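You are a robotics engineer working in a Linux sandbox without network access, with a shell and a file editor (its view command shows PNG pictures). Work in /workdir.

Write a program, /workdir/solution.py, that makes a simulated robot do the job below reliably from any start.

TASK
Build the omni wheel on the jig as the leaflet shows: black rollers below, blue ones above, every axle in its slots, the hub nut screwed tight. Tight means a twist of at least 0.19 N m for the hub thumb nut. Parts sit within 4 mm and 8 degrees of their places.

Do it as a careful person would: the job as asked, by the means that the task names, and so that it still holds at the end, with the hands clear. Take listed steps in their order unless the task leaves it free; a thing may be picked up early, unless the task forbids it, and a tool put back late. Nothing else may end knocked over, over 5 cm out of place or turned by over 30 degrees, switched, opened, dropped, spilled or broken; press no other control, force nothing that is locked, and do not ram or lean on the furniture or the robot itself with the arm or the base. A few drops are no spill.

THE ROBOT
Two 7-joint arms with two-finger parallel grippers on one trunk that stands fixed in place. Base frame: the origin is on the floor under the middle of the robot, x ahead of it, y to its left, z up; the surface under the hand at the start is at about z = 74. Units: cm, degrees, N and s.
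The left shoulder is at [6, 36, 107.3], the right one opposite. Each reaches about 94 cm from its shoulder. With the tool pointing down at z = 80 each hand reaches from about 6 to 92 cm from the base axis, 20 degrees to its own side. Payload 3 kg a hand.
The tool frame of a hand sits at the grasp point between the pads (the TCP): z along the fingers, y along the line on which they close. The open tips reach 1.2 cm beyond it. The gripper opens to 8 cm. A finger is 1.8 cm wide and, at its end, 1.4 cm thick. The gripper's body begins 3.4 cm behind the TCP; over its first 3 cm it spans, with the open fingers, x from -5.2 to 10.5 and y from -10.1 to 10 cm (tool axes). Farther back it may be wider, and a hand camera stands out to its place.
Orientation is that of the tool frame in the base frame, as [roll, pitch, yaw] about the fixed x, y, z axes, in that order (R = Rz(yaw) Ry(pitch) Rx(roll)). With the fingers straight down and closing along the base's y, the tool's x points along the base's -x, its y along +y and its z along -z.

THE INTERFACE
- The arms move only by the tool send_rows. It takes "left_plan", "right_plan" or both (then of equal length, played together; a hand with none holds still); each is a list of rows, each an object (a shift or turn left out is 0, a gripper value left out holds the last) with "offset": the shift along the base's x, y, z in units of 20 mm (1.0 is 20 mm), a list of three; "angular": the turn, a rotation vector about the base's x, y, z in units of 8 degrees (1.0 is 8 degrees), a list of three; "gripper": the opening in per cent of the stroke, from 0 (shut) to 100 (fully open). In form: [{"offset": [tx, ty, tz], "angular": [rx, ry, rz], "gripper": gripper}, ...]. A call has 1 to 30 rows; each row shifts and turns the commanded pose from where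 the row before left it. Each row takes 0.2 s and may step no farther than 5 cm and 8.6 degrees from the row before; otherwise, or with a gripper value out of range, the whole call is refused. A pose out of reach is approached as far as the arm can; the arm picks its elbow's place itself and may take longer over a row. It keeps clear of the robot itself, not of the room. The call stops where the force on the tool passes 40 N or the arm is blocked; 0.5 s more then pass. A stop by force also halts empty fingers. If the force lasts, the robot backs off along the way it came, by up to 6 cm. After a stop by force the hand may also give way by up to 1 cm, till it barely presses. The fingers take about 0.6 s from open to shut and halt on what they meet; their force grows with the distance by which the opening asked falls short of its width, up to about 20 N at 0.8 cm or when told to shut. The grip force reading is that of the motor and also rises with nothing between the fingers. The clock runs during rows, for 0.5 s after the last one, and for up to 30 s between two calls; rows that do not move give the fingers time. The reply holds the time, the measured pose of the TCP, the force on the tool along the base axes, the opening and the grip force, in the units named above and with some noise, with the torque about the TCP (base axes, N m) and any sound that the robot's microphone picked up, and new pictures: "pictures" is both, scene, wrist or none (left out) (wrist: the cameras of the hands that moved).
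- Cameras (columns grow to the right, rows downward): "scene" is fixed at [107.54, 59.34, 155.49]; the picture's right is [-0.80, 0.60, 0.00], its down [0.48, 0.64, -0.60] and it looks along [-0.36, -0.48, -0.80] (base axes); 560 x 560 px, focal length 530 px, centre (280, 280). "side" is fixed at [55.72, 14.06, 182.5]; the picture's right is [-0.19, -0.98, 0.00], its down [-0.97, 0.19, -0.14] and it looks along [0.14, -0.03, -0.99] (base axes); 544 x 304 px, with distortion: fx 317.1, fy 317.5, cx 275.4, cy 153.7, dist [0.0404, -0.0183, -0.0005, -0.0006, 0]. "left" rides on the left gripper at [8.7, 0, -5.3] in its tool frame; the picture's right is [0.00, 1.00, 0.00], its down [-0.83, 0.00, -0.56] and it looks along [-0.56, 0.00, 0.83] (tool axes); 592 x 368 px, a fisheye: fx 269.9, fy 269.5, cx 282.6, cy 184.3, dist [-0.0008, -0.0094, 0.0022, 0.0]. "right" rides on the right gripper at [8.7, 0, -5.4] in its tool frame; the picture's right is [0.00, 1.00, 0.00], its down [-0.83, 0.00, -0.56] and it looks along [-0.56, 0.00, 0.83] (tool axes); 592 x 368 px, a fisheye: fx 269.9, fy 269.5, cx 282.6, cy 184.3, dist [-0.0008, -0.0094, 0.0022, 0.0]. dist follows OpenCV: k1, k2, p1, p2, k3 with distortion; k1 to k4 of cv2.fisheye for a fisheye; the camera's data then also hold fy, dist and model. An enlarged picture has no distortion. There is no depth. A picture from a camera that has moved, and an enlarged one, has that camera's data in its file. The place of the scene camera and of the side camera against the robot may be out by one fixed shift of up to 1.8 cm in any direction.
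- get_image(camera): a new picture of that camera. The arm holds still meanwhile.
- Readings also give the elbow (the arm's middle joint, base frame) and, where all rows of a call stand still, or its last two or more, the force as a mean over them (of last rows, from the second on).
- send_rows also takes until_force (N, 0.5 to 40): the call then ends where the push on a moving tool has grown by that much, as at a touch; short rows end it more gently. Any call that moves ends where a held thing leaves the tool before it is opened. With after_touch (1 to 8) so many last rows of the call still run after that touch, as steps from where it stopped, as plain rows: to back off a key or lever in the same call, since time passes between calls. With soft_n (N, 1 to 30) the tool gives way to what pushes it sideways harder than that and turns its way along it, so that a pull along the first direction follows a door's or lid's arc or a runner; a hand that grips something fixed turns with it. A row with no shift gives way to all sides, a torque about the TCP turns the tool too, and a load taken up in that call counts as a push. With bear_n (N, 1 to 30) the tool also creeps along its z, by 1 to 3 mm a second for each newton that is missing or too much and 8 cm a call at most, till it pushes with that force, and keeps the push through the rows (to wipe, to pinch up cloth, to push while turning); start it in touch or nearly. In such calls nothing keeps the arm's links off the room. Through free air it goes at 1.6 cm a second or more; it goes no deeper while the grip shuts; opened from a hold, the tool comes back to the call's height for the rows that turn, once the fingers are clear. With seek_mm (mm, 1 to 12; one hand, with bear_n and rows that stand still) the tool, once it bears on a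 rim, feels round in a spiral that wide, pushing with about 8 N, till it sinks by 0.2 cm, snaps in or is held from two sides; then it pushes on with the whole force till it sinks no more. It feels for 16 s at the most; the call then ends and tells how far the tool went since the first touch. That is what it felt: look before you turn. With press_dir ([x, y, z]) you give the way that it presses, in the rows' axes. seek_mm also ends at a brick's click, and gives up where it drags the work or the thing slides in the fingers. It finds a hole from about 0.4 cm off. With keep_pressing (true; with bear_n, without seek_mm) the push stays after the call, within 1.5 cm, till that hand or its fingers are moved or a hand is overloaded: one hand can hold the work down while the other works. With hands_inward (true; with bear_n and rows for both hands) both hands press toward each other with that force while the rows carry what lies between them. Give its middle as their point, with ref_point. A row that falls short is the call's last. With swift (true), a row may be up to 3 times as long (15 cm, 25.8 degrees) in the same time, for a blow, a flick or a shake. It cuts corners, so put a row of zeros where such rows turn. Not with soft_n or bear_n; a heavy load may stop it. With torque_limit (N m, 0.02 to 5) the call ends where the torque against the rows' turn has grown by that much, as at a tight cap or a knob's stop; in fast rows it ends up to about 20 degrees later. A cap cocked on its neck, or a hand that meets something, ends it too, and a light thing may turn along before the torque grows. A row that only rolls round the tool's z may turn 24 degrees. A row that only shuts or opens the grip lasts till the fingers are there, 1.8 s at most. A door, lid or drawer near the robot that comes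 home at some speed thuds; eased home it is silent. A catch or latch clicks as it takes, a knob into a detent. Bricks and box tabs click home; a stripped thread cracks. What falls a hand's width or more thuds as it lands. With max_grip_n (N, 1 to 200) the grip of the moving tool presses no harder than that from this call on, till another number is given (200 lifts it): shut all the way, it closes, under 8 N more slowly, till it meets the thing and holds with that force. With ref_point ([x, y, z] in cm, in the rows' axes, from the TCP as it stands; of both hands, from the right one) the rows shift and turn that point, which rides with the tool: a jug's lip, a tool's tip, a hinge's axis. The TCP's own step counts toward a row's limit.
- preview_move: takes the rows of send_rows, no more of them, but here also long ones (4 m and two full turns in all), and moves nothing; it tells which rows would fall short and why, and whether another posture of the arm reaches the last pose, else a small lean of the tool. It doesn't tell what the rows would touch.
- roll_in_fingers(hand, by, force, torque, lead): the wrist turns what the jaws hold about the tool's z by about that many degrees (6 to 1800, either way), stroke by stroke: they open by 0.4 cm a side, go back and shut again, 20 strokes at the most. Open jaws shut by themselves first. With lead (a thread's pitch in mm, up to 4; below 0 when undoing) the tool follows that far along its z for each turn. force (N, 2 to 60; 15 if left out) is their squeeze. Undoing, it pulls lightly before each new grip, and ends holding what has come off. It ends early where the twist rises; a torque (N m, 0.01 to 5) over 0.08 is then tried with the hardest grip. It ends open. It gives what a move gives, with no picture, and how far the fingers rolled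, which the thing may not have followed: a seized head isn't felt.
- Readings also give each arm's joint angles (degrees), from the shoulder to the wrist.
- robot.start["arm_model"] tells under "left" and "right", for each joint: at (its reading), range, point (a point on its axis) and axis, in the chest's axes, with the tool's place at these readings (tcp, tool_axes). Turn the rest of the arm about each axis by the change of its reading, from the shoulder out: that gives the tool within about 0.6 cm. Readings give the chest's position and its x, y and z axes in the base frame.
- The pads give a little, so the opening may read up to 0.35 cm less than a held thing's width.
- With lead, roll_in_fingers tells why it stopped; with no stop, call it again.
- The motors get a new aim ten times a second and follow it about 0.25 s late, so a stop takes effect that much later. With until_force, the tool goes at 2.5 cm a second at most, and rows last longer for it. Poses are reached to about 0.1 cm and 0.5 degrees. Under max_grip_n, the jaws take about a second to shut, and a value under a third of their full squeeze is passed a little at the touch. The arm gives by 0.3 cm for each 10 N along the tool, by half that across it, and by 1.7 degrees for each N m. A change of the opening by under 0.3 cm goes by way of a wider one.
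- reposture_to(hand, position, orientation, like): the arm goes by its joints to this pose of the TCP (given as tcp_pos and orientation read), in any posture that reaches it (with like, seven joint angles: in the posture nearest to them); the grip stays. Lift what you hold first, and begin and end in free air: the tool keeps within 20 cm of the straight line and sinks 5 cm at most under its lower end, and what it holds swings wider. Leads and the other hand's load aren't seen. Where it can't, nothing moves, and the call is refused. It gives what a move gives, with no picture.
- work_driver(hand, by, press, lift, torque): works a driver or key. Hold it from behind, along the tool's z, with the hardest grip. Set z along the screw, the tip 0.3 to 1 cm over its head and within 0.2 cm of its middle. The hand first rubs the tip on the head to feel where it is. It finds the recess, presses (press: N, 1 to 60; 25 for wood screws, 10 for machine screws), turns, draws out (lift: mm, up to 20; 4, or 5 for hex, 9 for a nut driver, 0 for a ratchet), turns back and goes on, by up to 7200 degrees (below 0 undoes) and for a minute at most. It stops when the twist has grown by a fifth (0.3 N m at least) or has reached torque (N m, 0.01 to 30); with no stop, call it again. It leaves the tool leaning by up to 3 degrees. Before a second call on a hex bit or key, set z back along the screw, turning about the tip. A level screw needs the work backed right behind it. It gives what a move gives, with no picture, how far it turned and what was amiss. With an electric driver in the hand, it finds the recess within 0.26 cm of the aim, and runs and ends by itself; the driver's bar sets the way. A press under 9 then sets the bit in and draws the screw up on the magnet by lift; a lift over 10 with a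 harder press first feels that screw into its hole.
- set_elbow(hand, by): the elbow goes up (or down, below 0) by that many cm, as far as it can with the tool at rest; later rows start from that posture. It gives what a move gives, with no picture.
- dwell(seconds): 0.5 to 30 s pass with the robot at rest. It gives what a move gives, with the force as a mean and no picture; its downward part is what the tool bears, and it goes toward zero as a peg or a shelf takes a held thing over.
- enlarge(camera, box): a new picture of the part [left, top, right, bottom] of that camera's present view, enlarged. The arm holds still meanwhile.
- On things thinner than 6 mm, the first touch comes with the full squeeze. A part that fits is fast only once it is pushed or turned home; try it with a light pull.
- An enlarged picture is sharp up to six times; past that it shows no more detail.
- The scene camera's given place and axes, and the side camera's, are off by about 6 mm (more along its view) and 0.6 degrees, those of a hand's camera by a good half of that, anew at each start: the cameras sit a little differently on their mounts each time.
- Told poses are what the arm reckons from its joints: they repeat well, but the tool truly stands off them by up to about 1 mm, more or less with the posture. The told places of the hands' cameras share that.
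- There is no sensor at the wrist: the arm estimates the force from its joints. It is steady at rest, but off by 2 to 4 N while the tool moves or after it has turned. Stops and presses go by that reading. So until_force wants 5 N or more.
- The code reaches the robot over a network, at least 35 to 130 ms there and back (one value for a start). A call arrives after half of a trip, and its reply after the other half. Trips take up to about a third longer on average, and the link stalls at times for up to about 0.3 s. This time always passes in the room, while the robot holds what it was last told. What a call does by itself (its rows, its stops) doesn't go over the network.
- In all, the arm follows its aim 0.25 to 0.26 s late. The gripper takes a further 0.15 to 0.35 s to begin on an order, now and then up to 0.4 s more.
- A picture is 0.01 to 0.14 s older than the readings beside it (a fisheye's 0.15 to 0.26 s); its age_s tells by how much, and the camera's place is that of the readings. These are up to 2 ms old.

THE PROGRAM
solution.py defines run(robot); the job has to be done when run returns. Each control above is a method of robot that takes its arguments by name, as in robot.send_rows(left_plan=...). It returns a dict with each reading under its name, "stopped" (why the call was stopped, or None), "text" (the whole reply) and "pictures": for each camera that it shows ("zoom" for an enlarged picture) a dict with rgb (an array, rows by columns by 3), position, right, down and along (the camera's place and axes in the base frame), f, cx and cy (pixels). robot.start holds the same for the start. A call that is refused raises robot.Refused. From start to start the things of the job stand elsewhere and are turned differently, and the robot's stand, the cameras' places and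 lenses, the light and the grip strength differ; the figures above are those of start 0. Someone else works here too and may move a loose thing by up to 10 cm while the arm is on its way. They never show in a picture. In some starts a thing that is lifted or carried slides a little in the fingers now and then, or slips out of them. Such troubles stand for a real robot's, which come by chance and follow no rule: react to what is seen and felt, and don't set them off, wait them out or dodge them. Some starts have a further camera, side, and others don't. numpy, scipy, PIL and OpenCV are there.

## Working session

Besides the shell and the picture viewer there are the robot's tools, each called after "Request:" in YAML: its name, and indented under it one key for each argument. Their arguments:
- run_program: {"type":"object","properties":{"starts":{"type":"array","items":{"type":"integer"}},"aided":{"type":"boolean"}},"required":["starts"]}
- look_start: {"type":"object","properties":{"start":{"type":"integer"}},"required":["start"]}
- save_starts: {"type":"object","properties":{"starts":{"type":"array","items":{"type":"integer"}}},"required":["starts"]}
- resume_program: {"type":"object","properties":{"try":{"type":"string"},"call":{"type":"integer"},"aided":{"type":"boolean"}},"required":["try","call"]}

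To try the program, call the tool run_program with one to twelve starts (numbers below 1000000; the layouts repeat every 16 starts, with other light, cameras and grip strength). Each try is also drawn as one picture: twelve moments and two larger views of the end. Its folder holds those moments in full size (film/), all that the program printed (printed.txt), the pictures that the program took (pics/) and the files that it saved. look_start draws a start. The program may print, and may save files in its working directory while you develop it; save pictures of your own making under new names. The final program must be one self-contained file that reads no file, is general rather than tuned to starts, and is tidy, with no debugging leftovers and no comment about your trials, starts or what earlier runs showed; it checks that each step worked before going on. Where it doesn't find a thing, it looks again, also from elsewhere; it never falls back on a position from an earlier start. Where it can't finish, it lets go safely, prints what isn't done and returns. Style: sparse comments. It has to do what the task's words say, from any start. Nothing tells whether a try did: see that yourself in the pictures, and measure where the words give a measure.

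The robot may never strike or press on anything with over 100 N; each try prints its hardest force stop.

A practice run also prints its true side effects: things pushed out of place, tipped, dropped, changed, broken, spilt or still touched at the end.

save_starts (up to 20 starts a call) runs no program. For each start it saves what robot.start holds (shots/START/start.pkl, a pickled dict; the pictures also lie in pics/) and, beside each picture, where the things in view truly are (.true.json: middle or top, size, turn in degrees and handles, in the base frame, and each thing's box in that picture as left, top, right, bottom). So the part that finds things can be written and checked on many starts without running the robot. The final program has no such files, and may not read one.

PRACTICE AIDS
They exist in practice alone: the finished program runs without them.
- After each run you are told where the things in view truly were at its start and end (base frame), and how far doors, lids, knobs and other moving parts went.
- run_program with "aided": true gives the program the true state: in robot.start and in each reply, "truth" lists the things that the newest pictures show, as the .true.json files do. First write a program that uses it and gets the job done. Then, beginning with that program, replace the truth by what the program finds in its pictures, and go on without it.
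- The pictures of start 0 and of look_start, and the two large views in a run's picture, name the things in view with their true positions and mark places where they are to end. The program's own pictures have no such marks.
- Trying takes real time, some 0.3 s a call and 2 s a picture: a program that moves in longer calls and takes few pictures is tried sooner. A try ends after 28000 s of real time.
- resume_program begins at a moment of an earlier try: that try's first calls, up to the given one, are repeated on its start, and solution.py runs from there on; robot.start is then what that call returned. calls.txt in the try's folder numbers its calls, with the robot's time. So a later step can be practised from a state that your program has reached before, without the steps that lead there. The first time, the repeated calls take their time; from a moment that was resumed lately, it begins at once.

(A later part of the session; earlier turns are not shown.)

```bash
cd /workdir && cat src/c_arms.py src/d_plans.py
```

```text
# ---------------------------------------------------------------- arms

DOWN = rigid(turn=(0, 180, 0))


class Arm:
    """One arm: what it can reach, its moves and its camera."""
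    SPAN, WRIST, CRANK = 71.93, 20.7, 8.8

    def __init__(self, robot, name):
        self.robot, self.name = robot, name
        self.side = 1 if name == "left" else -1
        start = robot.start
        self.shoulder = np.array(start["chest position"]) + start["arm_model"][name]["point"][0]
        self.read(start)
        self.aim = self.pose
        lens = start["pictures"][name]
        self.lens = lens["f"], np.array([lens["cx"], lens["cy"]])
        self.camera = inv(self.pose) @ camera_pose(lens)
        self.mount, self.ground = np.eye(4), None

    def read(self, reply):
        self.pose = rigid(reply[self.name + "_tcp_pos"])
        self.pose[:3, :3] = Rotation.from_euler("xyz", reply[self.name + "_orientation"], degrees=True).as_matrix()
        self.width = reply[self.name + "_grip_width"]
        self.force = np.array(reply[self.name + "_force"])
        self.torque = np.array(reply[self.name + "_ft_torque"])

    def attitude(self, pose):
        """Place, lean and roll of a tool pose; the roll is counted from the middle of the last joint's range."""
        axis = np.cross((0, 0, -1), pose[:3, 2])
        lean = unit(axis) * tilt_of(pose @ DOWN)
        heading = self.heading(pose[:3, 3])
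        return np.r_[pose[:3, 3], lean[:2], wrap(yaw_of(rigid(turn=-lean) @ pose @ DOWN) - heading)]

    def heading(self, place):
        way = place - self.shoulder
        return np.degrees(np.arctan2(way[1], way[0])) - 45 * self.side

    def posed(self, attitude):
        return rigid(attitude[:3], (*attitude[3:5], 0)) @ spin(attitude[5] + self.heading(attitude[:3])) @ DOWN

    def slack(self, pose):
        """How much farther the arm could stretch at that pose."""
        way = pose[:3, 3] - self.WRIST * pose[:3, 2] - self.shoulder
        along = way @ pose[:3, 2]
        return self.SPAN - np.hypot(along, norm(way - along * pose[:3, 2]) - self.CRANK)

    def reaches(self, pose, margin=.6):
        return self.slack(pose) > margin and abs(self.attitude(pose)[5]) < 145

    def within(self, pose):
        """The pose, drawn toward the shoulder if it is out of reach."""
        while self.slack(pose) < .5:
            pose = rigid(.2 * unit(self.shoulder - pose[:3, 3]) * (1, 1, .1)) @ pose
        return pose

    def between(self, start, end, step, ease=True):
        """Poses up to the end, no farther apart than the step or than a row may turn."""
        a, b = self.attitude(start), self.attitude(end)
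        count = int(np.ceil(max(norm(b[:3] - a[:3]) / step, .01)))
        while True:
            paces = np.r_[.3, np.ones(count), .5, .2] if ease and count > 1 else np.ones(count)
            poses = [self.posed(a + (b - a) * share) for share in np.cumsum(paces) / paces.sum()]
            if max(norm(turn_of(p @ inv(q))) for p, q in zip(poses, [start] + poses)) < 8.3:
                return poses
            count += 1

    def rows(self, poses):
        steps = zip([self.aim] + poses, poses)
        return [{"offset": list((b[:3, 3] - a[:3, 3]) / 2), "angular": list(turn_of(b @ inv(a)) / 8)} for a, b in steps]

    def follow(self, poses, width=None, **options):
        """Sends the tool through the poses, one a row. Returns why it was stopped, if it was."""
        for k in range(0, len(poses), 30):
            rows = self.rows(poses[k:k + 30])
            for row in rows if width is not None else ():
                row["gripper"] = float(np.clip(width / .08, 0, 100))
            reply = self.robot.send_rows(**{self.name + "_plan": rows}, **options)
            self.read(reply)
            self.aim = poses[k:k + 30][-1]
            error = inv(self.aim) @ self.pose
            if reply["stopped"] or norm(error[:3, 3]) > 1.6 or norm(turn_of(error)) > 5:
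                self.aim = self.pose
                return reply["stopped"] or "the arm fell short"
        return None

    def move(self, *goals, step=4, width=None):
        """A move through free air. The aim is then drawn toward the reading, as it drifts."""
        poses = [self.aim]
        for goal in goals:
            poses += self.between(poses[-1], goal, step)
        stop = self.follow(poses[1:], width)
        if stop:
            raise Trouble("the %s hand was stopped on its way" % self.name)
        error = inv(self.aim) @ self.pose
        self.aim = self.aim @ rigid(.6 * error[:3, 3], .4 * turn_of(error))

    def feel(self, goal, force, step=.3):
        """A slow move that ends at a touch. Returns whether there was one."""
        return bool(self.follow(self.between(self.aim, goal, step, ease=False), until_force=force))

    def turn(self, point, angle, pace=8, lead=0, **options):
        """Goes round the upright line through the point, rising by the lead for each full turn."""
        angles = np.linspace(0, angle, int(abs(angle) / pace) + 2)[1:]
        return self.follow([up(lead * a / 360) @ about(point, a) @ self.aim for a in angles], **options)

    def grip(self, width):
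        self.follow([self.aim], width)

    def looking_at(self, point, distance, roll=0, lean=(0, 0, 0)):
        """The tool pose from which the camera sees the point straight ahead."""
        pose = rigid(turn=lean) @ spin(roll) @ DOWN
        return rigid(point - apply(pose @ self.camera, np.array([0, 0, distance]))) @ pose

    def look(self, points, margin=1.15):
        """An enlarged picture that takes in the points."""
        local = apply(inv(self.pose @ self.camera @ self.mount), np.asarray(points))
        flat = np.clip(local[:, :2] / np.maximum(local[:, 2:], 1), -1.3, 1.3)
        middle, half = (flat.max(0) + flat.min(0)) / 2, max(np.ptp(flat, axis=0).max() / 2 * margin, .2)
        ends = middle + [(-half, 0), (half, 0)]
        ends = self.lens[1] + self.lens[0] * unit(ends) * np.arctan(norm(ends, axis=1))[:, None]
        row = np.clip(ends[:, 1].mean(), 10, 358)
        box = np.clip(ends[0, 0], 0, 560), row - 10, np.clip(ends[1, 0], 32, 592), row + 10
        picture = self.robot.enlarge(camera=self.name, box=[int(x) for x in box])["pictures"]["zoom"]
        view = View(picture, self.mount, self.pose, self.width, self.ground)
        self.ground = view.ground
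        return view


# ---------------------------------------------------------------- grasps and clearance

Grip = collections.namedtuple("Grip", "pose shut wide cost")
Plan = collections.namedtuple("Plan", "cost arm grip take put")
MARGINS = np.array([.1] * 6 + [.25, .25, .4, .6, .6, .8])


def grips(places, yaw, leans, shut, wide, cost=0):
    """Tool poses in a part's frame. The fingers lean about the line on which they close."""
    return [Grip(spin(yaw) @ rigid(place, (0, lean, 0)) @ DOWN, shut, wide, cost + abs(lean) / 10)
            for place in places for lean in leans]


LEANS = 0, 10, -10, 20, 30, 40, 48
GRIPS = {
    HUB: grips([(0, 0, 7.4)], 30, LEANS, 2.4, 4) + grips([(0, 0, 7.7)], 30, LEANS, 2.4, 4, .5),
    RED: grips([(4.4, 0, 1.6), (-4.4, 0, 1.6)], 30, LEANS, 1.2, 2.3),
    WHITE: grips([(4.4, 0, 2.3), (-4.4, 0, 2.3)], 0, LEANS, 1.2, 2.3) + grips([(4.4, 0, 2.8), (-4.4, 0, 2.8)], 0, LEANS, 1.2, 2.3, 1),
    COVER: grips([(0, 0, 1.6)], 0, LEANS, 5.4, 6.8),
    NUT: grips([(0, 0, 1.7)], 0, LEANS, 4.2, 5.8),
    ROLLER: grips([(0, 0, .3)], 0, (0,), 2.4, 3.1),
}


def twins(shape):
    """The turns that leave the shape as it is."""
    if shape is ROLLER:
        return [spin(yaw) @ rigid(turn=(roll, 0, 0)) for yaw in (0, 180) for roll in range(-32, 33, 4)]
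    return [spin(yaw) for yaw in range(0, 360, 15 if shape is NUT else shape.period)]


def backed(tool, distance):
    return tool @ up(-distance)


def room(tool, width, points):
    """How far the gripper stays outside its margins from the table and the points."""
    boxes = gripper_boxes(width)
    rise = tool[2, :3]
    lowest = tool[2, 3] + np.minimum(boxes[:, 0] * rise, boxes[:, 1] * rise).sum(1)
    least = (lowest - TABLE - MARGINS).min()
    local = apply(inv(tool), points)
    near = (abs(local) < (13, 12, 26)).all(1)
    local, height = local[near], points[near, 2]
    for (low, high), bottom, margin in zip(boxes, lowest, MARGINS):
        close = local[height > bottom - 2]
        if len(close):
            gap = np.maximum(low - close, close - high)
            least = min(least, (norm(np.maximum(gap, 0), axis=1) + np.minimum(gap.max(1), 0)).min() - margin)
    return least


def strain(arm, tool):
    """How awkward a pose is for the arm."""
    if not arm.reaches(tool):
        return np.inf
    roll = abs(arm.attitude(tool)[5])
    return tilt_of(tool @ DOWN) / 20 + max(2 - arm.slack(tool), 0) + roll / 300 + max(roll - 120, 0) / 30


def fits(tool, width, points):
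    """Whether there is room to come to the pose along the fingers and to leave it upward."""
    return all(room(at, width, points) > 0 for at in (tool, backed(tool, 1.5), backed(tool, 4), up(2) @ tool))


def span(arm, tool, width, point, points):
    """How far the tool can go round the upright line through the point, clockwise and the other way."""
    def free(angle):
        turned = about(point, angle) @ tool
        return arm.reaches(turned) and room(turned, width, points) > 0

    return [way * len(list(itertools.takewhile(free, way * np.arange(1, 30)))) for way in (-10, 10)]


def easiest(arm, grip, poses, points):
    """Of the poses that a part may be taken as having, the one where this grip suits best."""
    options = [(strain(arm, pose @ grip.pose), k, pose) for k, pose in enumerate(poses)]
    for cost, _, pose in sorted(option for option in options if option[0] < np.inf):
        if fits(pose @ grip.pose, grip.wide, points):
            return cost, pose
    return np.inf, None


def best_plan(arms, shape, start, seats, points, limit):
    """The arm and grip that take a part to one of the seats most easily, if any costs less than the limit."""
    best = Plan(limit, None, None, None, None)
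    takes = [start @ twin for twin in twins(shape)]
    puts = [seat @ twin for seat in seats for twin in twins(shape)]
    for grip, arm in itertools.product(sorted(GRIPS[shape], key=lambda grip: grip.cost), arms):
        if grip.cost < best.cost:
            cost, take = easiest(arm, grip, takes, points)
            if grip.cost + cost < best.cost:
                more, put = easiest(arm, grip, puts, points)
                if grip.cost + cost + more < best.cost:
                    best = Plan(grip.cost + cost + more, arm, grip, take, put)
    return best if best.arm else None
```

```bash
cd /workdir && cat src/e_bench.py src/f_job.py
```

```text
# ---------------------------------------------------------------- the bench

ON_TABLE = 1, 1, .06, .2, .2, 6
IN_PLACE = .3, .3, .06, .2, .2, 2
IN_HAND = .4, .08, .4, 1, 8, 1.5


def level(thing, height=TABLE):
    return rigid((*thing.pose[:2, 3], height), (0, 0, yaw_of(thing.pose)))


class Bench:
    """Knows what stands where, and moves the arms among it."""

    def __init__(self, robot):
        self.robot, self.arms = robot, [Arm(robot, name) for name in HANDS]
        self.things, self.clutter = [], np.zeros((0, 3))

    def others(self, thing):
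        return [other for other in self.things if other is not thing]

    def obstacles(self, moving, riders=False):
        return np.vstack([self.clutter] + [t.cloud() for t in self.others(moving) if riders or not t.rides(moving)])

    def route(self, arm, goal):
        """The lowest way up, over and down on which the hand and its load stay clear."""
        points = self.obstacles(arm)
        load = [apply(inv(arm.pose), thin(t.cloud(), 400)) for t in self.things if t.rides(arm)]
        tree = cKDTree(points if load else np.zeros((1, 3)))

        def clear(tool):
            carried = apply(tool, np.vstack(load or [[0, 0, -9]]))
            return room(tool, arm.width, points) > .7 and carried[:, 2].min() > TABLE + 3.2 and tree.query(carried)[0].min() > 1.1

        lowest = max(arm.aim[2, 3], goal[2, 3], 0 if load else TABLE + 13)
        for height in np.arange(lowest, 116, 1):
            corners = [arm.within(up(height - pose[2, 3]) @ pose) for pose in (arm.aim, goal)]
            if all(clear(tool) for tool in arm.between(*corners, 1.5, ease=False)):
                return [*corners, arm.within(goal)]
        raise Trouble("no clear way for the %s hand" % arm.name)

    def way_out(self, thing):
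        """The shortest slide, just off the ground, after which nothing overhangs the thing."""
        cloud, points = thing.cloud(), self.obstacles(thing)
        roof, around = cKDTree(points[points[:, 2] > cloud[:, 2].max() + .3, :2]), cKDTree(points)
        for distance, way in itertools.product(np.arange(0, 8, .5), circle(1, 16)):
            slide = np.r_[distance * way, .3]
            if roof.query(cloud[:, :2] + slide[:2])[0].min() > .5:
                if not distance or all(around.query(cloud + slide * (k, k, 1))[0].min() > .3 for k in (.5, 1)):
                    return slide
        return np.array([0, 0, .3])

    def go(self, arm, goal, width=None):
        for other in self.arms:
            if other is not arm:
                self.park(other)
        arm.move(*self.route(arm, goal), width=width)

    def park(self, arm):
        spot = rigid((40, 46 * arm.side, 102)) @ DOWN
        if norm(arm.aim[:3, 3] - spot[:3, 3]) > 1:
            arm.move(*self.route(arm, spot))

    def overview(self, x=62, height=100):
        views = []
        for arm in self.arms:
            for y in (36 * arm.side, 10 * arm.side):
                self.go(arm, rigid((x, y, height)) @ DOWN, 8)
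                views.append(arm.look([(far, y + side, TABLE) for far in (58, 98) for side in (-22, 22)], 1))
        return views

    def calibrate(self, arm, rack):
        """Finds how the camera sits on the hand, from four sides of a rack."""
        middle, start, views = rack.centre(), rack.pose, []
        ahead = arm.heading(middle) + 45 * arm.side
        for roll, lean in ((70, 0), (0, 20), (-70, 0), (-160, -20)):
            self.go(arm, arm.looking_at(middle + (3, 0, 0), 24, ahead + roll * arm.side, (0, lean, 0)))
            view = arm.look(middle + np.array([(0, 13, 0), (0, -13, 0), (14, 0, 0), (-4, 0, 0)]), 1)
            view.seek(rack, self.things, upright_frame(rack), (1.5, 1.5, .75, 0, 0, 2))
            view.seek(rack, self.things, upright_frame(rack), (.36, .36, .36, 0, 0, .7))
            fit([view], {rack: (upright_frame(rack), (1, 1, 1, 1, 1, 3))}, self.things, (.15, .12, .08, .08))
            view.eye, rack.pose = start @ inv(rack.pose) @ view.eye, start
            views.append(view)
        spread = {rack: (upright_frame(rack), (1, 1, .1, .05, .05, 3))}
        arm.mount = fit(views, spread, self.things, (.1, .1, .08, .08, .06, .06), arm.mount)
        return min(view.match(rack, self.things) for view in views)

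    def locate(self, view, thing, reach=.7, turn=3, spread=IN_PLACE):
        """Corrects the place of a standing thing from one picture. Returns how well it then matches."""
        view.seek(thing, self.things, upright_frame(thing), (reach, reach, 0, 0, 0, turn))
        fit([view], {thing: (upright_frame(thing), spread)}, self.things, (.15, .12, .08, .06, .06))
        return view.match(thing, self.things)

    def locate_held(self, view, thing):
        view.seek(thing, self.things, view.tool, (.7, 0, .7, 0, 12, 0))
        fit([view], {thing: (view.tool, IN_HAND)}, self.things, (.15, .12, .08, .06, .06))
        return view.match(thing, self.things)

# ---------------------------------------------------------------- the job

Step = collections.namedtuple("Step", "parts base seats")

# How high over its seat a part stands when the tight fit begins.
ENTRY = {HUB: 1.6, RED: 5.3, WHITE: 3.9, COVER: 1.4, ROLLER: 1.4}
HEIGHTS = {JIG: 0, HUB: 1.4, RED: 3.5, WHITE: 4.9, COVER: 7.4}
LOWER_SEATS = [spin(60 * k) @ rigid((6.4, 0, .95), (0, 0, 90)) for k in range(6)]
UPPER_SEATS = [spin(60 * k + 30) @ rigid((6.4, 0, 2.05), (0, 0, 90)) for k in range(6)]
EASY = 5.5
PITCH, TWIST = .15, .35


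def offset(thing, seat):
    """How far the thing is from the seat: sideways, upward and in degrees."""
    error = inv(seat) @ thing.pose
    angle = np.degrees(np.arccos(min(abs(error[0, 0]), 1))) if thing.shape is ROLLER else tilt_of(error)
    shift = thing.pose[:3, 3] - seat[:3, 3]
    return norm(shift[:2]), shift[2], angle


class Job(Bench):
    def __init__(self, robot):
        super().__init__(robot)
        self.jig, self.hub = Thing("jig", JIG, "grey"), Thing("hub", HUB, "pale")
        self.red, self.white = Thing("red plate", RED, "red"), Thing("white plate", WHITE, "pale")
        self.cover, self.nut = Thing("cover", COVER, "yellow"), Thing("nut", NUT, "black")
        self.racks = [Thing("rack", FULL_RACK, colour) for colour in ("black", "blue")]
        self.black, self.blue, self.relayed = [], [], set()
        self.steps = [
            Step([self.hub], self.jig, [up(1.4) @ spin(30)]), Step([self.red], self.hub, [up(2.1)]),
            Step(self.black, self.red, LOWER_SEATS), Step([self.white], self.red, [up(1.4)]),
            Step(self.blue, self.white, UPPER_SEATS), Step([self.cover], self.white, [up(2.5)]),
            Step([self.nut], self.cover, [up(2.7)])]

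    def survey(self):
        views = self.overview()
        floor = Floor(views)
        for thing in (self.red, self.cover, self.racks[1], self.jig, self.racks[0], self.white, self.hub, self.nut):
            thing.pose = np.eye(4)
            if find(views, thing, self.things, floor) < .5:
                raise Trouble("the %s wasn't found" % thing.name)
            thing.pose = level(thing)
            self.things.append(thing)
        self.clutter = floor.clutter(views, self.things)
        for arm, own in zip(self.arms[::-1], (views[2:], views[:2])):
            self.calibrate(arm, min(self.racks, key=lambda rack: norm(rack.centre() - arm.shoulder)))
            for view in own:
                view.eye = view.told @ arm.mount
        for thing in (self.red, self.cover, self.jig, self.white, self.hub, self.nut):
            view = max(views, key=lambda view: len(view.edges(thing, self.things)[0]) * view.scale(thing.centre()))
            self.locate(view, thing, 1.2, 3, ON_TABLE)
            thing.pose = level(thing)
        self.clutter = Floor(views).clutter(views, self.things)
        for rack, rollers in zip(self.racks, (self.black, self.blue)):
            rack.shape = RACK
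            rollers += [Thing(rack.colour + " roller", ROLLER, rack.colour, rigid((0, y, 1.6)), rack) for y in RACK_PLACES]
            self.things += rollers
        self.read_socket(self.arms[0])

    def read_socket(self, arm):
        """The jig's foot is square, so only a close look tells how its hexagon is turned."""
        top = apply(self.jig.pose, np.array([0, 0, 3]))
        self.go(arm, arm.looking_at(top, 19, 0))
        view = arm.look(self.jig.cloud(), 1)
        self.locate(view, self.jig)
        ways = [self.jig.pose @ spin(yaw) for yaw in (0, 90)]
        self.socket = [view.match(Thing("socket", SOCKET, "grey", way), []) for way in ways]
        self.jig.pose = ways[np.argmax(self.socket)]
        self.jig.pose = level(self.jig)

    def take(self, thing, plan):
        """Picks the thing up. Returns False if a close look calls for another plan."""
        arm, grip = plan.arm, plan.grip
        hold = inv(thing.pose) @ plan.take @ grip.pose
        self.go(arm, backed(thing.pose @ hold, 4), grip.wide)
        view = arm.look(thing.cloud())
        if self.locate(view, thing, 1, min(45 / thing.shape.radius, 20), ON_TABLE) < .5:
            self.lose(thing)
            raise Trouble("the %s isn't where it was" % thing.name)
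        tool = thing.pose @ hold
        if norm(tool[:3, 3] - backed(arm.pose, -4)[:3, 3]) > 1 or not arm.reaches(tool, .3):
            return False
        arm.move(backed(tool, 2.6), step=1.5)
        if arm.feel(tool, 10, .5):
            raise Trouble("the fingers were blocked at the " + thing.name)
        arm.grip(0)
        if abs(arm.width - grip.shut) > .5:
            raise Trouble("no grip on the " + thing.name)
        slide = self.way_out(thing)
        thing.rest_on(arm)
        thing.pose = rigid(arm.pose[:3, 1] * ((arm.pose[:3, 3] - tool[:3, 3]) @ arm.pose[:3, 1])) @ thing.pose
        arm.move(*([up(.3) @ arm.aim, rigid(slide) @ arm.aim] if slide[:2].any() else []), rigid((*slide[:2], 2)) @ arm.aim, step=1)
        return True

    def lose(self, thing):
        thing.rest_on(None)
        self.things.remove(thing)

    def picture(self, arm, thing, base, seat):
        """A picture of the thing and its seat, in which the base is measured."""
        place = (base.pose @ seat)[:3, 3]
        base = self.jig if base is self.hub else base
        near = base.cloud()
        view = arm.look(np.vstack([thing.cloud(), near[norm(near[:, :2] - place[:2], axis=1) < 6]]))
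        base.pose = level(base, TABLE + HEIGHTS[base.shape])
        self.locate(view, base, .4, 3 * (base is not self.jig))
        return view

    def sight(self, arm, thing, base, seat):
        """Measures the held thing and its base in one picture."""
        self.locate_held(self.picture(arm, thing, base, seat), thing)

    def result(self, thing, seat):
        return offset(thing, seat)

    def put(self, thing, plan, base, seat):
        arm = plan.arm
        tool = lambda height: up(height) @ base.pose @ seat @ inv(thing.local)
        entry = ENTRY[thing.shape]
        if not any(other.rides(thing) for other in self.things):
            self.go(arm, tool(entry + 2.2))
            self.sight(arm, thing, base, seat)
        for attempt in range(4):
            arm.move(tool(entry + .6), step=1)
            self.sight(arm, thing, base, seat)
            arm.move(tool(entry + .3))
            arm.feel(tool(-.1), 8 + 4 * attempt + 6 * (thing is self.hub))
            self.sight(arm, thing, base, seat)
            if self.result(thing, base.pose @ seat)[1] < .25:
                break
        else:
            raise Trouble("the %s doesn't go into its seat" % thing.name)
        thing.on, thing.local = base, seat
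        arm.grip(plan.grip.wide)
        arm.move(backed(arm.aim, 4), step=1.2)
        self.locate(self.picture(arm, thing, base, seat), thing, .3, 3, (.2, .2, .3, 3, 3, 3))
        self.result(thing, base.pose @ seat)
        thing.local = seat if thing.shape is ROLLER else up(seat[2, 3]) @ spin(yaw_of(thing.local))

    def start_nut(self, plan, seat):
        """Sets the nut on the tip of the thread and turns it as far as one grip allows."""
        arm, nut, cover = plan.arm, self.nut, self.cover
        tool = lambda height: up(height) @ cover.pose @ seat @ inv(nut.local)
        low, high = span(arm, tool(0), plan.grip.wide, cover.pose[:3, 3], self.obstacles(nut))
        seat = seat @ spin(high)
        self.go(arm, tool(2.2))
        for height in (.6, .3):
            self.sight(arm, nut, cover, seat)
            arm.move(tool(height), step=1)
        arm.feel(tool(-.35), 8)
        arm.turn(nut.pose[:3, 3], low - high, lead=PITCH, torque_limit=TWIST)
        nut.rest_on(cover)
        arm.aim = arm.pose
        arm.grip(plan.grip.wide)
        arm.move(backed(arm.aim, 3), step=1.2)

    def thread_left(self, arm):
        """Measures the nut on the thread. Returns how far it stands over the cover."""
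        nut, cover = self.nut, self.cover
        view = self.picture(arm, nut, cover, up(1.5))
        nut.local = up(nut.local[2, 3]) @ spin(yaw_of(nut.local))
        match = self.locate(view, nut, .3, 22, (.2, .2, .3, 2, 2, 8))
        if match < .5 or norm(nut.local[:2, 3]) > .4 or tilt_of(nut.local) > 8:
            raise Trouble("the nut isn't on the thread")
        return nut.local[2, 3] - 1.5

    def screw(self):
        """Screws the nut down stroke by stroke, till it holds against the twist."""
        nut, points, options = self.nut, self.obstacles(self.nut), []
        for arm, grip in itertools.product(self.arms, GRIPS[NUT]):
            cost, pose = easiest(arm, grip, [self.cover.pose @ up(1.5) @ twin for twin in twins(NUT)], points)
            if pose is not None:
                low, high = span(arm, pose @ grip.pose, grip.wide, pose[:3, 3], points)
                options.append((grip.cost + (low - high) / 50, arm, grip, yaw_of(pose) + high, high - low))
        _, arm, grip, yaw, stroke = min(options, key=lambda option: option[0])
        tool = lambda: rigid(nut.pose[:3, 3], (0, 0, yaw)) @ grip.pose
        self.go(arm, backed(tool(), 3), grip.wide)
        for _ in range(int(14 * 360 / stroke)):
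            left = self.thread_left(arm)
            self.note = left, stroke
            if left < .2:
                return self.tighten(arm, grip, tool, stroke)
            arm.move(tool(), step=1)
            arm.grip(0)
            if left > .95:
                arm.follow([up(-.3) @ arm.aim])
            start = arm.aim
            arm.turn(nut.pose[:3, 3], -stroke, lead=PITCH, torque_limit=TWIST)
            arm.aim = arm.pose
            arm.grip(grip.wide)
            arm.turn(nut.pose[:3, 3], wrap(yaw_of(start @ inv(arm.aim)) - 170) + 170)
        raise Trouble("the nut doesn't run down its thread")

    def tighten(self, arm, grip, tool, stroke):
        pass

    def plan(self, things, seats, limit=EASY):
        best = None, None
        for thing in things:
            plan = best_plan(self.arms, thing.shape, thing.pose, seats, self.obstacles(thing), limit)
            if plan:
                best, limit = (plan, thing), plan.cost
        return best

    def free_spots(self, thing):
        """The most open places on the table that have room for the thing."""
        spots, chosen = table_grid(1, (56, 86), (-44, 50)), []
        gaps = cKDTree(self.obstacles(thing)[:, :2]).query(spots[:, :2])[0] - thing.shape.radius
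        for spot in spots[np.argsort(-gaps)][:(gaps > 1).sum()]:
            if all(norm(spot - other) > 5 for other in chosen):
                chosen.append(spot)
        return chosen

    def relay(self, thing, seats):
        """Moves the thing to a free spot from which it can be brought to its seat."""
        points, best, limit = self.obstacles(thing), None, 40
        for spot in sorted(self.free_spots(thing), key=lambda spot: norm(spot - seats[0][:3, 3] + (10, 0, 0)))[:20]:
            for yaw in (0, thing.shape.period / 2):
                pose = rigid(spot, (0, 0, yaw)) @ thing.shape.rests[0][0]
                onward = best_plan(self.arms, thing.shape, pose, seats, points, min(limit / 2, EASY * 2))
                plan = onward and best_plan(self.arms, thing.shape, thing.pose, [pose], points, limit - 2 * onward.cost)
                if plan:
                    best, limit = plan, plan.cost + 2 * onward.cost - .5
        if best is None:
            raise Trouble("the %s is out of reach" % thing.name)
        pose = best.put @ inv(best.take) @ thing.pose
        if self.take(thing, best):
            self.set_down(thing, best, pose)
            self.relayed.add(thing)

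    def set_down(self, thing, plan, pose):
        arm = plan.arm
        self.go(arm, up(2) @ pose @ inv(thing.local))
        self.locate_held(arm.look(thing.cloud()), thing)
        arm.move(up(.8) @ pose @ inv(thing.local), step=1)
        arm.feel(up(-.05) @ pose @ inv(thing.local), 8)
        thing.on, thing.local = None, pose
        arm.grip(plan.grip.wide)
        arm.move(backed(arm.aim, 4), step=1.2)

    def turn_wheel(self, easy, free):
        """Lifts the hub and sets it back turned, so that empty slots come to where they are easy to fill."""
        hub, best = self.hub, (np.inf,)
        around, wheel = self.obstacles(hub), self.obstacles(hub, True)
        for arm, grip, twin in itertools.product(self.arms, GRIPS[HUB], twins(HUB)):
            tool = hub.pose @ twin @ grip.pose
            if grip.cost < 2.1 and arm.reaches(tool) and fits(tool, grip.wide, wheel):
                low, high = span(arm, tool, grip.wide, hub.pose[:3, 3], around)
                for steps in range(-(-low // 60), high // 60 + 1):
                    left = sum(not easy[(k + steps) % 6] for k in free)
                    cost = 6 * left + grip.cost + abs(steps) / 2 + strain(arm, tool)
                    if left < len(free) and cost < best[0]:
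                        best = cost, Plan(cost, arm, grip, hub.pose @ twin, None), steps
        if len(best) == 1:
            raise Trouble("the wheel can't be turned")
        _, plan, steps = best
        self.note = easy, plan, steps
        seat = up(1.4) @ spin(30 + 60 * round((yaw_of(hub.local) - 30) / 60 + steps))
        if self.take(hub, plan):
            if plan.arm.turn(hub.pose[:3, 3], 60 * steps, 6):
                raise Trouble("the wheel was stopped as it was turned")
            self.put(hub, plan, self.jig, seat)

    def advance(self, parts, base, seats):
        """Brings one of a step's parts to a seat, or prepares for that."""
        loose = [part for part in parts if part.on is not base]
        free = [k for k, seat in enumerate(seats) if all(norm(part.local[:3, 3] - seat[:3, 3]) > 1 for part in parts if part.on is base)]
        places = [base.pose @ seats[k] for k in free]
        plan, thing = self.plan(loose, places, 2 * EASY if loose[0] in self.relayed else EASY)
        if plan:
            seat = inv(base.pose) @ plan.put @ inv(plan.take) @ thing.pose
            if self.take(thing, plan):
                self.start_nut(plan, seat) if thing is self.nut else self.put(thing, plan, base, seat)
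            return
        for roller in loose if len(seats) > 1 else ():
            points = np.vstack([self.clutter] + [t.cloud() for t in self.others(roller) if t not in parts or t in loose])
            easy = [best_plan(self.arms, ROLLER, roller.pose, [base.pose @ seat], points, EASY - 1) is not None for seat in seats]
            if any(easy):
                return self.turn_wheel(easy, free)
        self.relay(loose[0], places)

    def recover(self):
        for arm in self.arms:
            for thing in [thing for thing in self.things if thing.on is arm]:
                if arm.width > .5:
                    raise Trouble("stuck")
                self.lose(thing)
            arm.grip(min(arm.width + 1, 8))
            if arm.pose[2, 3] < 92:
                arm.move(backed(arm.aim, 4), step=1.2)
        views = self.overview()
        for thing in [part for step in self.steps for part in step.parts if part not in self.things]:
            self.found = find(views, thing, self.things, Floor(views))
            if self.found < .5:
                raise Trouble("the %s is lost" % thing.name)
            self.things.append(thing)

    def assemble(self):
        troubles = 0
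        for step in self.steps:
            while any(part.on is not step.base for part in step.parts):
                try:
                    self.advance(*step)
                except Trouble:
                    troubles += 1
                    if troubles > 4:
                        raise
                    self.recover()

    def build(self):
        self.survey()
        self.assemble()
        self.screw()


def run(robot):
    Job(robot).build()
```

```bash
cd /workdir && cat dev/log.py && cat build.py && cat dry.py && cat t_rack.py && cat tr.sh lg.sh && ls dev runs
```

```text
import pickle, time, traceback, os
np.set_printoptions(precision=2, suppress=True, linewidth=200)
LOGF = open('log.txt', 'w'); NOW = [0]; PIC = [0]; CALLS = [0]; TRUTH = [None]; LAST = [None]
def log(*a): LOGF.write('%4d %6.1f ' % (CALLS[0], NOW[0]) + ' '.join(str(np.round(x, 2)) if isinstance(x, (float, np.floating, np.ndarray)) else str(x) for x in a) + '\n'); LOGF.flush()
def p6(p): return np.r_[p[:3, 3], turn_of(p)].round(2)
def overlay(v, things, others, tag):
    im = np.uint8(v.rgb[:, :, ::-1]).copy()
    for t in things:
        P, A = v.edges(t, others)
        if len(P) == 0: continue
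        X = apply(t.pose, P); n, off, w = v.measure(X, A @ t.pose[:3, :3].T, 4)
        for q, o, ww in zip(v.project(X), off, w):
            cv2.circle(im, tuple(int(x) for x in q * 16), 14, (0, 255, 0) if abs(o) < 1.5 and ww > .15 else (255, 0, 255), -1, cv2.LINE_AA, 4)
    cv2.imwrite('o%03d_%s.jpg' % (v.number, tag), im)
class Spy:
    def __init__(s, robot): s.r = robot; s.start = robot.start; s.Refused = robot.Refused
    def __getattr__(s, name):
        f = getattr(s.r, name)
        def call(**k):
            r = f(**k); CALLS[0] += 1; NOW[0] = r.get('time_s', NOW[0])
            if r.get('truth'): TRUTH[0] = r['truth']
            if r.get('stopped'): log('   STOP', name, r['stopped'])
            LAST[0] = r
            for line in r['text'].split('\n'):
                if line.split(':')[0].strip() in ('sound', 'heard') or 'sound' in line.lower(): log('   SOUND', line)
            if name in ('roll_in_fingers', 'preview_move'): log('   TEXT', ' | '.join(l for l in r['text'].split('\n') if not l.startswith(('left_', 'right_', 'chest'))))
            return r
        return call
def hook(cls, name, before=None, after=None):
    f = getattr(cls, name)
    def g(self, *a, **k):
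        s = before(self, *a, **k) if before else None
        r = f(self, *a, **k)
        if after: after(self, r, s, *a, **k)
        return r
    setattr(cls, name, g)
VIEWS = []
def _view(self, r, s, picture, mount, tool, width, ground=None):
    PIC[0] += 1; self.number = PIC[0]
    VIEWS.append(dict(picture={k: (v if k != 'rgb' else cv2.imencode('.png', v)[1]) for k, v in picture.items()}, mount=mount, tool=tool, width=width, ground=self.ground, things=[(t.name, t.pose) for t in JOB[0].things], truth=TRUTH[0]))
hook(View, '__init__', after=_view)
JOB = [None]
hook(Bench, '__init__', before=lambda self, robot: JOB.__setitem__(0, self))
def _loc(tag):
    def after(self, r, s, view, thing, *a, **k):
        d = thing.pose[:3, 3] - s[:3, 3]
        log('  ', tag, view.number, thing.name, 'match', float(r), 'moved', d, turn_of(thing.pose @ inv(s)), 'at', p6(thing.pose))
        view.fitted = getattr(view, 'fitted', []) + [thing]
        overlay(view, view.fitted[-2:], self.things, 'fit')
    return after
hook(Bench, 'locate', lambda self, view, thing, *a, **k: thing.pose, _loc('locate'))
hook(Bench, 'locate_held', lambda self, view, thing, *a, **k: thing.pose, _loc('held'))
hook(Bench, 'calibrate', after=lambda self, r, s, arm, rack: log('calibrate', arm.name, float(r), p6(arm.mount), p6(rack.pose)))
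hook(Bench, 'route', lambda self, *a: time.process_time(), lambda self, r, s, arm, goal: log('   route', arm.name, arm.attitude(goal).round(1), 'h', float(r[0][2, 3]), 'cpu', time.process_time() - s))
def _follow(self, r, s, poses, width=None, **k):
    if r == 'the arm fell short': log('SHORT', LAST[0]['text'][:300].replace('\n', ' | '))
    log('     follow', self.name, len(poses), width, k, 'err', self.pose[:3, 3] - poses[-1][:3, 3], turn_of(self.pose @ inv(poses[-1])), 'w', self.width, 'F', self.force, 'T', self.torque)
hook(Arm, 'follow', after=_follow)
def _plan(self, r, s, *a, **k):
    p, t = r
    log('plan', t and t.name, p and (p.arm.name, round(p.cost, 2), p.arm.attitude(p.take @ p.grip.pose).round(1), p.arm.attitude(p.put @ p.grip.pose).round(1)), 'cpu', time.process_time() - s)
hook(Job, 'plan', lambda self, *a, **k: time.process_time(), _plan)
if hasattr(Job, 'result'): hook(Job, 'result', after=lambda self, r, s, thing, seat: log('RESULT', thing.name, np.array(r)))
hook(Job,'read_socket',after=lambda self,r,s,arm: log('socket',self.socket,p6(self.jig.pose)))
hook(Job,'turn_wheel',after=lambda self,r,s,*a: log('TURNED',self.note[0],self.note[2],self.note[1].arm.name,self.note[1].cost))
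hook(Job,'relay',lambda self,*a: log('RELAY'))
_T = Trouble.__init__
Trouble.__init__ = lambda self, *a: (log('TROUBLE', *a), _T(self, *a))[1]
SHARED = {n: v for n, v in list(globals().items()) if isinstance(v, Shape) or isinstance(v, type) and v.__module__ == __name__}
class Saver(pickle.Pickler):
    def persistent_id(s, o):
        if isinstance(o, Spy): return 'robot'
        if isinstance(o, View): return 'none'
        if isinstance(o, (Shape, type)): return next((n for n, v in SHARED.items() if v is o), None)
def snap(job):
    Saver(open('state_%d.pkl' % CALLS[0], 'wb'), 2).dump(job); log('SNAP', CALLS[0])
def restore(path, robot):
    class Loader(pickle.Unpickler):
        def persistent_load(s, n): return robot if n == 'robot' else None if n == 'none' else SHARED[n]
    job = JOB[0] = Loader(open(path, 'rb')).load(); CALLS[0] = int(path.split('_')[-1][:-4])
    return job
hook(Job, 'screw', lambda self: snap(self))
hook(Job, 'tighten', lambda self, *a: snap(self))
hook(Job, 'thread_left', after=lambda self, r, s, arm: log('LEFT', r, p6(self.nut.local)))
hook(Job, 'advance', lambda self, *a: snap(self))
_run = run
def main(robot): _run(robot)
def run(robot):
    try: main(Spy(robot))
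    except Exception: log(traceback.format_exc()); print(traceback.format_exc()[-130:])
    pickle.dump(VIEWS, open('views.pkl', 'wb'))
import sys,glob
parts=sorted(glob.glob('/workdir/src/[a-y]_*.py'))
txt=''.join(open(p).read() for p in parts).rstrip()+'\n'
open('/workdir/core.py','w').write(txt)
for t in sys.argv[1:]: txt+='\n\n'+open(t).read()
open('/workdir/solution.py','w').write(txt)
print(len(txt.splitlines()),'lines')
"""kinematic dry run of the planning on the recorded layouts"""
import sys,pickle,time,traceback
from core import *
import core
np.set_printoptions(precision=1,suppress=True,linewidth=190)
LAY=pickle.load(open('layouts.pkl','rb'))
class Fake:
    class Refused(Exception): pass
    def __init__(s,shift):
        s.start=pickle.load(open('shots/0/start.pkl','rb')); s.state={k:v for k,v in s.start.items() if k.startswith(('left_','right_'))}
        s.rows=0; s.calls=0; s.issues=[]; s.turned=0
    def send_rows(s,**k):
        s.calls+=1; J=s.job
        for arm in J.arms:
            rows=k.get(arm.name+'_plan')
            if not rows: continue
            assert len(rows)<=30
            for r in rows:
                s.rows+=1; p=arm.pose.copy(); t=np.array(r['angular'])*8; o=np.array(r['offset'])*2
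                pure=norm(np.cross(t,p[:3,2]))<.05 and norm(o)<.05
                assert norm(o)<=5 and norm(t)<=(24 if pure else 8.6),(o,t)
                p[:3,:3]=rigid(turn=t)[:3,:3]@p[:3,:3]; p[:3,3]+=o; arm.pose=p
                if 'gripper' in r: arm.width=r['gripper']*.08 or s.shut
                if arm.slack(p)<.1 or abs(arm.attitude(p)[5])>150: s.issues.append('reach %s %.1f %s'%(arm.name,arm.slack(p),arm.attitude(p)))
                load=[t for t in J.things if t.rides(arm)]
                pts=np.vstack([J.clutter]+[t.cloud() for t in J.things if t not in load and t is not s.target])
                r_=room(p,arm.width,pts)
                if r_<-.12: s.issues.append('room %.2f %s %s'%(r_,s.target and s.target.name,arm.attitude(p)))
                if load and 'until_force' not in k and 'torque_limit' not in k:
                    c=np.vstack([t.cloud() for t in load])
                    for t in J.things:
                        if t not in load and norm(t.centre()-load[0].centre())<25:
                            l=apply(inv(t.pose),c); n=(t.shape.inside(l)&t.shape.inside(l+(0,0,.1))&t.shape.inside(l-(0,0,.1))).sum()
                            if n>3: s.issues.append('hit %s %s %d'%(load[0].name,t.name,n))
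            s.state[arm.name+'_tcp_pos']=list(p[:3,3]); s.state[arm.name+'_orientation']=list(Rotation.from_matrix(p[:3,:3]).as_euler('xyz',degrees=True)); s.state[arm.name+'_grip_width']=arm.width
        return dict(s.state,stopped=None)
class Dry(Job):
    def survey(s):
        P=LAY[s.k]['poses']; s.clutter=LAY[s.k]['clutter']
        for t,n in ((s.jig,'jig'),(s.hub,'hub'),(s.red,'red'),(s.white,'white'),(s.cover,'yellow'),(s.nut,'nut'),(s.racks[0],'blackrack'),(s.racks[1],'bluerack')):
            t.pose=P[n]; s.things.append(t)
        for rack,L,c in zip(s.racks,(s.black,s.blue),('black','blue')):
            L+=[Thing(c+' roller',ROLLER,c,rigid((0,y,1.6)),rack) for y in RACK_PLACES]; s.things+=L
    def locate(s,*a,**k): return 1
    def locate_held(s,*a,**k): return 1
    def inspect(s,*a,**k): return 1
    def take(s,thing,plan):
        s.robot.target=thing; s.robot.shut=plan.grip.shut
        s.trace.append(thing.name.split()[0][:3]+plan.arm.name[0].upper()+'%.0f'%plan.cost+('>' if s.way_out(thing)[:2].any() else ''))
        return super().take(thing,plan)
    def relay(s,*a): s.trace.append('relay'); return super().relay(*a)
    def turn_wheel(s,*a):
        y=yaw_of(s.hub.pose); r=super().turn_wheel(*a); s.trace[-1]='(%d %s)'%(round(wrap(yaw_of(s.hub.pose)-y)),s.trace[-1][3:]); return r
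    def thread_left(s,arm):
        s.left=getattr(s,'left',1.3)-.3; s.robot.target=s.nut; s.robot.shut=4.1; s.nut.local=up(1.5+s.left); return s.left
    def tighten(s,arm,grip,tool,stroke): s.trace.append('screw %s %d lean %.0f'%(arm.name,stroke,tilt_of(tool()@DOWN)))
    def recover(s): raise RuntimeError('trouble')
class NoView:
    def __getattr__(s,n): return lambda *a,**k: 1
Arm.look=lambda *a,**k: NoView()
def dry(k,shift=(0,0,0),cls=Dry):
    R=Fake(shift); J=cls(R); R.job=J; J.racks[0].shape=J.racks[1].shape=RACK; R.target=None; J.k=k; J.trace=[]; t0=time.process_time()
    for a in J.arms: a.shoulder=a.shoulder+shift
    try: J.build()
    except Exception as e: J.trace.append('FAIL '+repr(e.__context__ or e)+' '+traceback.format_exc().split('\n')[-4].strip()[:80])
    print(k,J.jig.pose[:2,3],' '.join(J.trace),'| %ds cpu %d'%(R.rows*.2+R.calls*.7,time.process_time()-t0),flush=True)
    seen=set()
    for i in R.issues:
        key=i.split()[0]+i.split()[1 if i[0]!='r' or i[1]=='e' else 2]
        if key not in seen: seen.add(key); print('    ',i)
    return J
if __name__=='__main__':
    shift=np.array([float(sys.argv[1]),float(sys.argv[2]),0])
    for k in map(int,sys.argv[3:]): dry(k,shift)
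from dl import *
import sys
for k in sys.argv[1:]:
    if k.isdigit(): V=[view(l) for l in load(int(k)) if l['tag']=='survey']; T=truth(int(k))
    else: V=[mk(l) for l in views('runs/'+k)[:4]]; T=truth(int(k.split('start')[1]))
    F=Floor(V); known=[]; row=k+' '; t0=time.time()
    for n,sh,c in (('red',RED,'red'),('yellow',COVER,'yellow'),('bluerack',FULL_RACK,'blue'),('jig',JIG,'grey'),('blackrack',FULL_RACK,'black'),('white',WHITE,'pale'),('hub',HUB,'pale'),('nut',NUT,'black')):
        t=Thing(n,sh,c,np.eye(4))
        q=find(V,t,known,F); sh_=max(v.share(t,known) for v in V if v.shows(v.project(apply(t.pose,sh.tops))).mean()>=.7) if q else 0; known.append(t)
        row+=f' {n[:4]} {q*100:.0f}/{sh_*100:.0f}'
        if n=='nut': continue
        d=norm(t.pose[:2,3]-T[n].pose[:2,3])
        row+=(f'!{d:.1f}' if d>1.3 else '')
    print(row,round(time.time()-t0),flush=True)
#!/bin/bash
# tr.sh run [before] [width] : the lines before the first trouble
grep -v "^  File\|^    [a-z~^]\|SNAP\|  route" runs/$1/log.txt | grep -m${4:-1} -B${2:-8} "TROUBLE" | sed 's/np.float64//g; s/array//g; s/  */ /g; s/\[ /[/g; s/the force on the tool changed.*//' | cut -c1-${3:-190}
#!/bin/bash
# lg.sh run from_pattern [n]
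sed -n "/$2/,\$p" runs/$1/log.txt | grep -v "follow.* {} err\|  route\|File \|~~~\|^    [a-z]" | sed 's/np.float64//g; s/array//g; s/  */ /g; s/the force on the tool changed.*//; s/ T \[.*//; s/ at \[.*//' | cut -c1-${4:-170} | head -${3:-40}
dev:
collect.py
fine.py
log.py
nut0.py
nut1.py
nut2.py
x1.py

runs:
002_start2
003_start11
004_start7
005_start5
006_start5
007_start0
007_start1
007_start2
007_start3
007_start4
007_start5
008_start16
008_start17
008_start18
008_start19
008_start20
008_start21
008_start22
008_start23
009_start24
009_start25
009_start26
009_start27
009_start28
009_start29
009_start30
009_start31
010_start4
010_start9
011_start9
012_start2
012_start3
012_start4
012_start9
013_start2
013_start4
013_start6
013_start9
014_start12
015_start12
016_start2
016_start4
016_start6
016_start9
017_start9
018_start6
019_start6
```

View /workdir/start0/pics/000_scene.png

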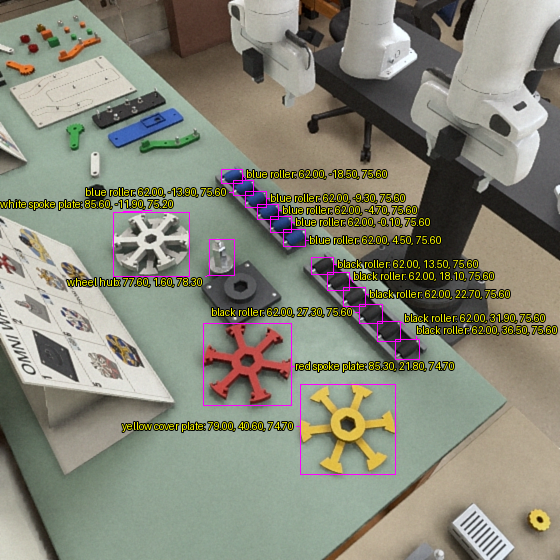

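```bash
cd /workdir && export OMP_NUM_THREADS=1 && python3 build.py && cat dl.py dv.py | head -80 && python3 t_rack.py 016_start4 && cat dev/nut2.py | head -60
```

```text
1227 lines
from dv import *
import core
def views(path):
    L=pickle.load(open(path+'/views.pkl','rb'))
    for l in L: l['picture']['rgb']=cv2.imdecode(l['picture']['rgb'],1)
    return L
def mk(l): return View(l['picture'],l['mount'],l['tool'],l['width'],l['ground'])
import pickle,glob,json,numpy as np,cv2,time
from core import *
from mont import mont
from lay import layout
np.set_printoptions(precision=2,suppress=True,linewidth=190)
def load(k):
    return pickle.load(open(glob.glob(f'runs/00[89]_start{k}/log.pkl')[0],'rb'))
def view(l,mount=np.eye(4),g=None): return View(l['picture'],mount,l['tool'],l['width'],g)
def truth(k):
    L=layout(k%16); d={t['name'].split()[0]:t for t in L}; T={}
    for n,key,sh in (('hub','wheel',HUB),('red','red',RED),('white','white',WHITE),('yellow','yellow',COVER)):
        t=d[key]; T[n]=Thing(n,sh,n,rigid((*t['centre'][:2],74),(0,0,t['yaw'])))
    for c in ('black','blue'):
        m=np.mean([t['centre'] for t in L if t['name']==c+' roller'],0)
        T[c+'rack']=Thing(c+'rack',RACK,'grey',rigid((m[0],m[1],74)))
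        for i,y in enumerate(RACK_PLACES): T[c+str(i)]=Thing(c,ROLLER,c,rigid((m[0],m[1]+y,75.6)))
    T['jig']=Thing('jig',JIG,'dark',rigid((m[0]+16,m[1]+16,74)))
    return T
def draw(v,things,others=None,scale=1):
    im=cv2.resize(np.uint8(v.rgb[:,:,::-1]),None,fx=scale,fy=scale,interpolation=cv2.INTER_CUBIC)
    for t in things:
        P,A=v.edges(t,others if others is not None else things)
        if len(P)==0: continue
        X=apply(t.pose,P); n,off,w=v.measure(X,A@t.pose[:3,:3].T,4)
        for q,o,ww in zip(v.project(X),off,w):
            cv2.circle(im,tuple(int(x) for x in ((q+.5)*scale-.5)*16),12,(0,255,0) if abs(o)<1.2 and ww>.15 else (255,0,255),-1,cv2.LINE_AA,4)
    return im
016_start4  red 90/98 yell 87/95 blue 58/79!9.6 jig 81/98 blac 67/100 whit 87/100 hub 84/100 nut 95/96 10
def tighten(self, arm, grip, tool, stroke):
    nut = self.nut
    def rest():
        T = []
        for _ in range(3): arm.follow([arm.aim]); T.append(arm.torque[2])
        return np.array(T)
    arm.move(tool(), step=1); arm.grip(0); r0 = arm.attitude(arm.pose)[5]; log('T0', rest())
    for k in range(60):
        arm.turn(nut.pose[:3, 3], -7.9, lead=PITCH); T = arm.torque[2]
        log('T', round(arm.attitude(arm.pose)[5] - r0, 1), T, 'w', arm.width, 'F', arm.force)
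        if T > .7 or arm.attitude(arm.pose)[5] < -130: break
    log('held', rest()); arm.grip(grip.wide); log('open', rest()); self.thread_left(arm)
Job.tighten = tighten
def main(robot):
    restore('/workdir/runs/016_start9/state_420.pkl', robot).screw()
```

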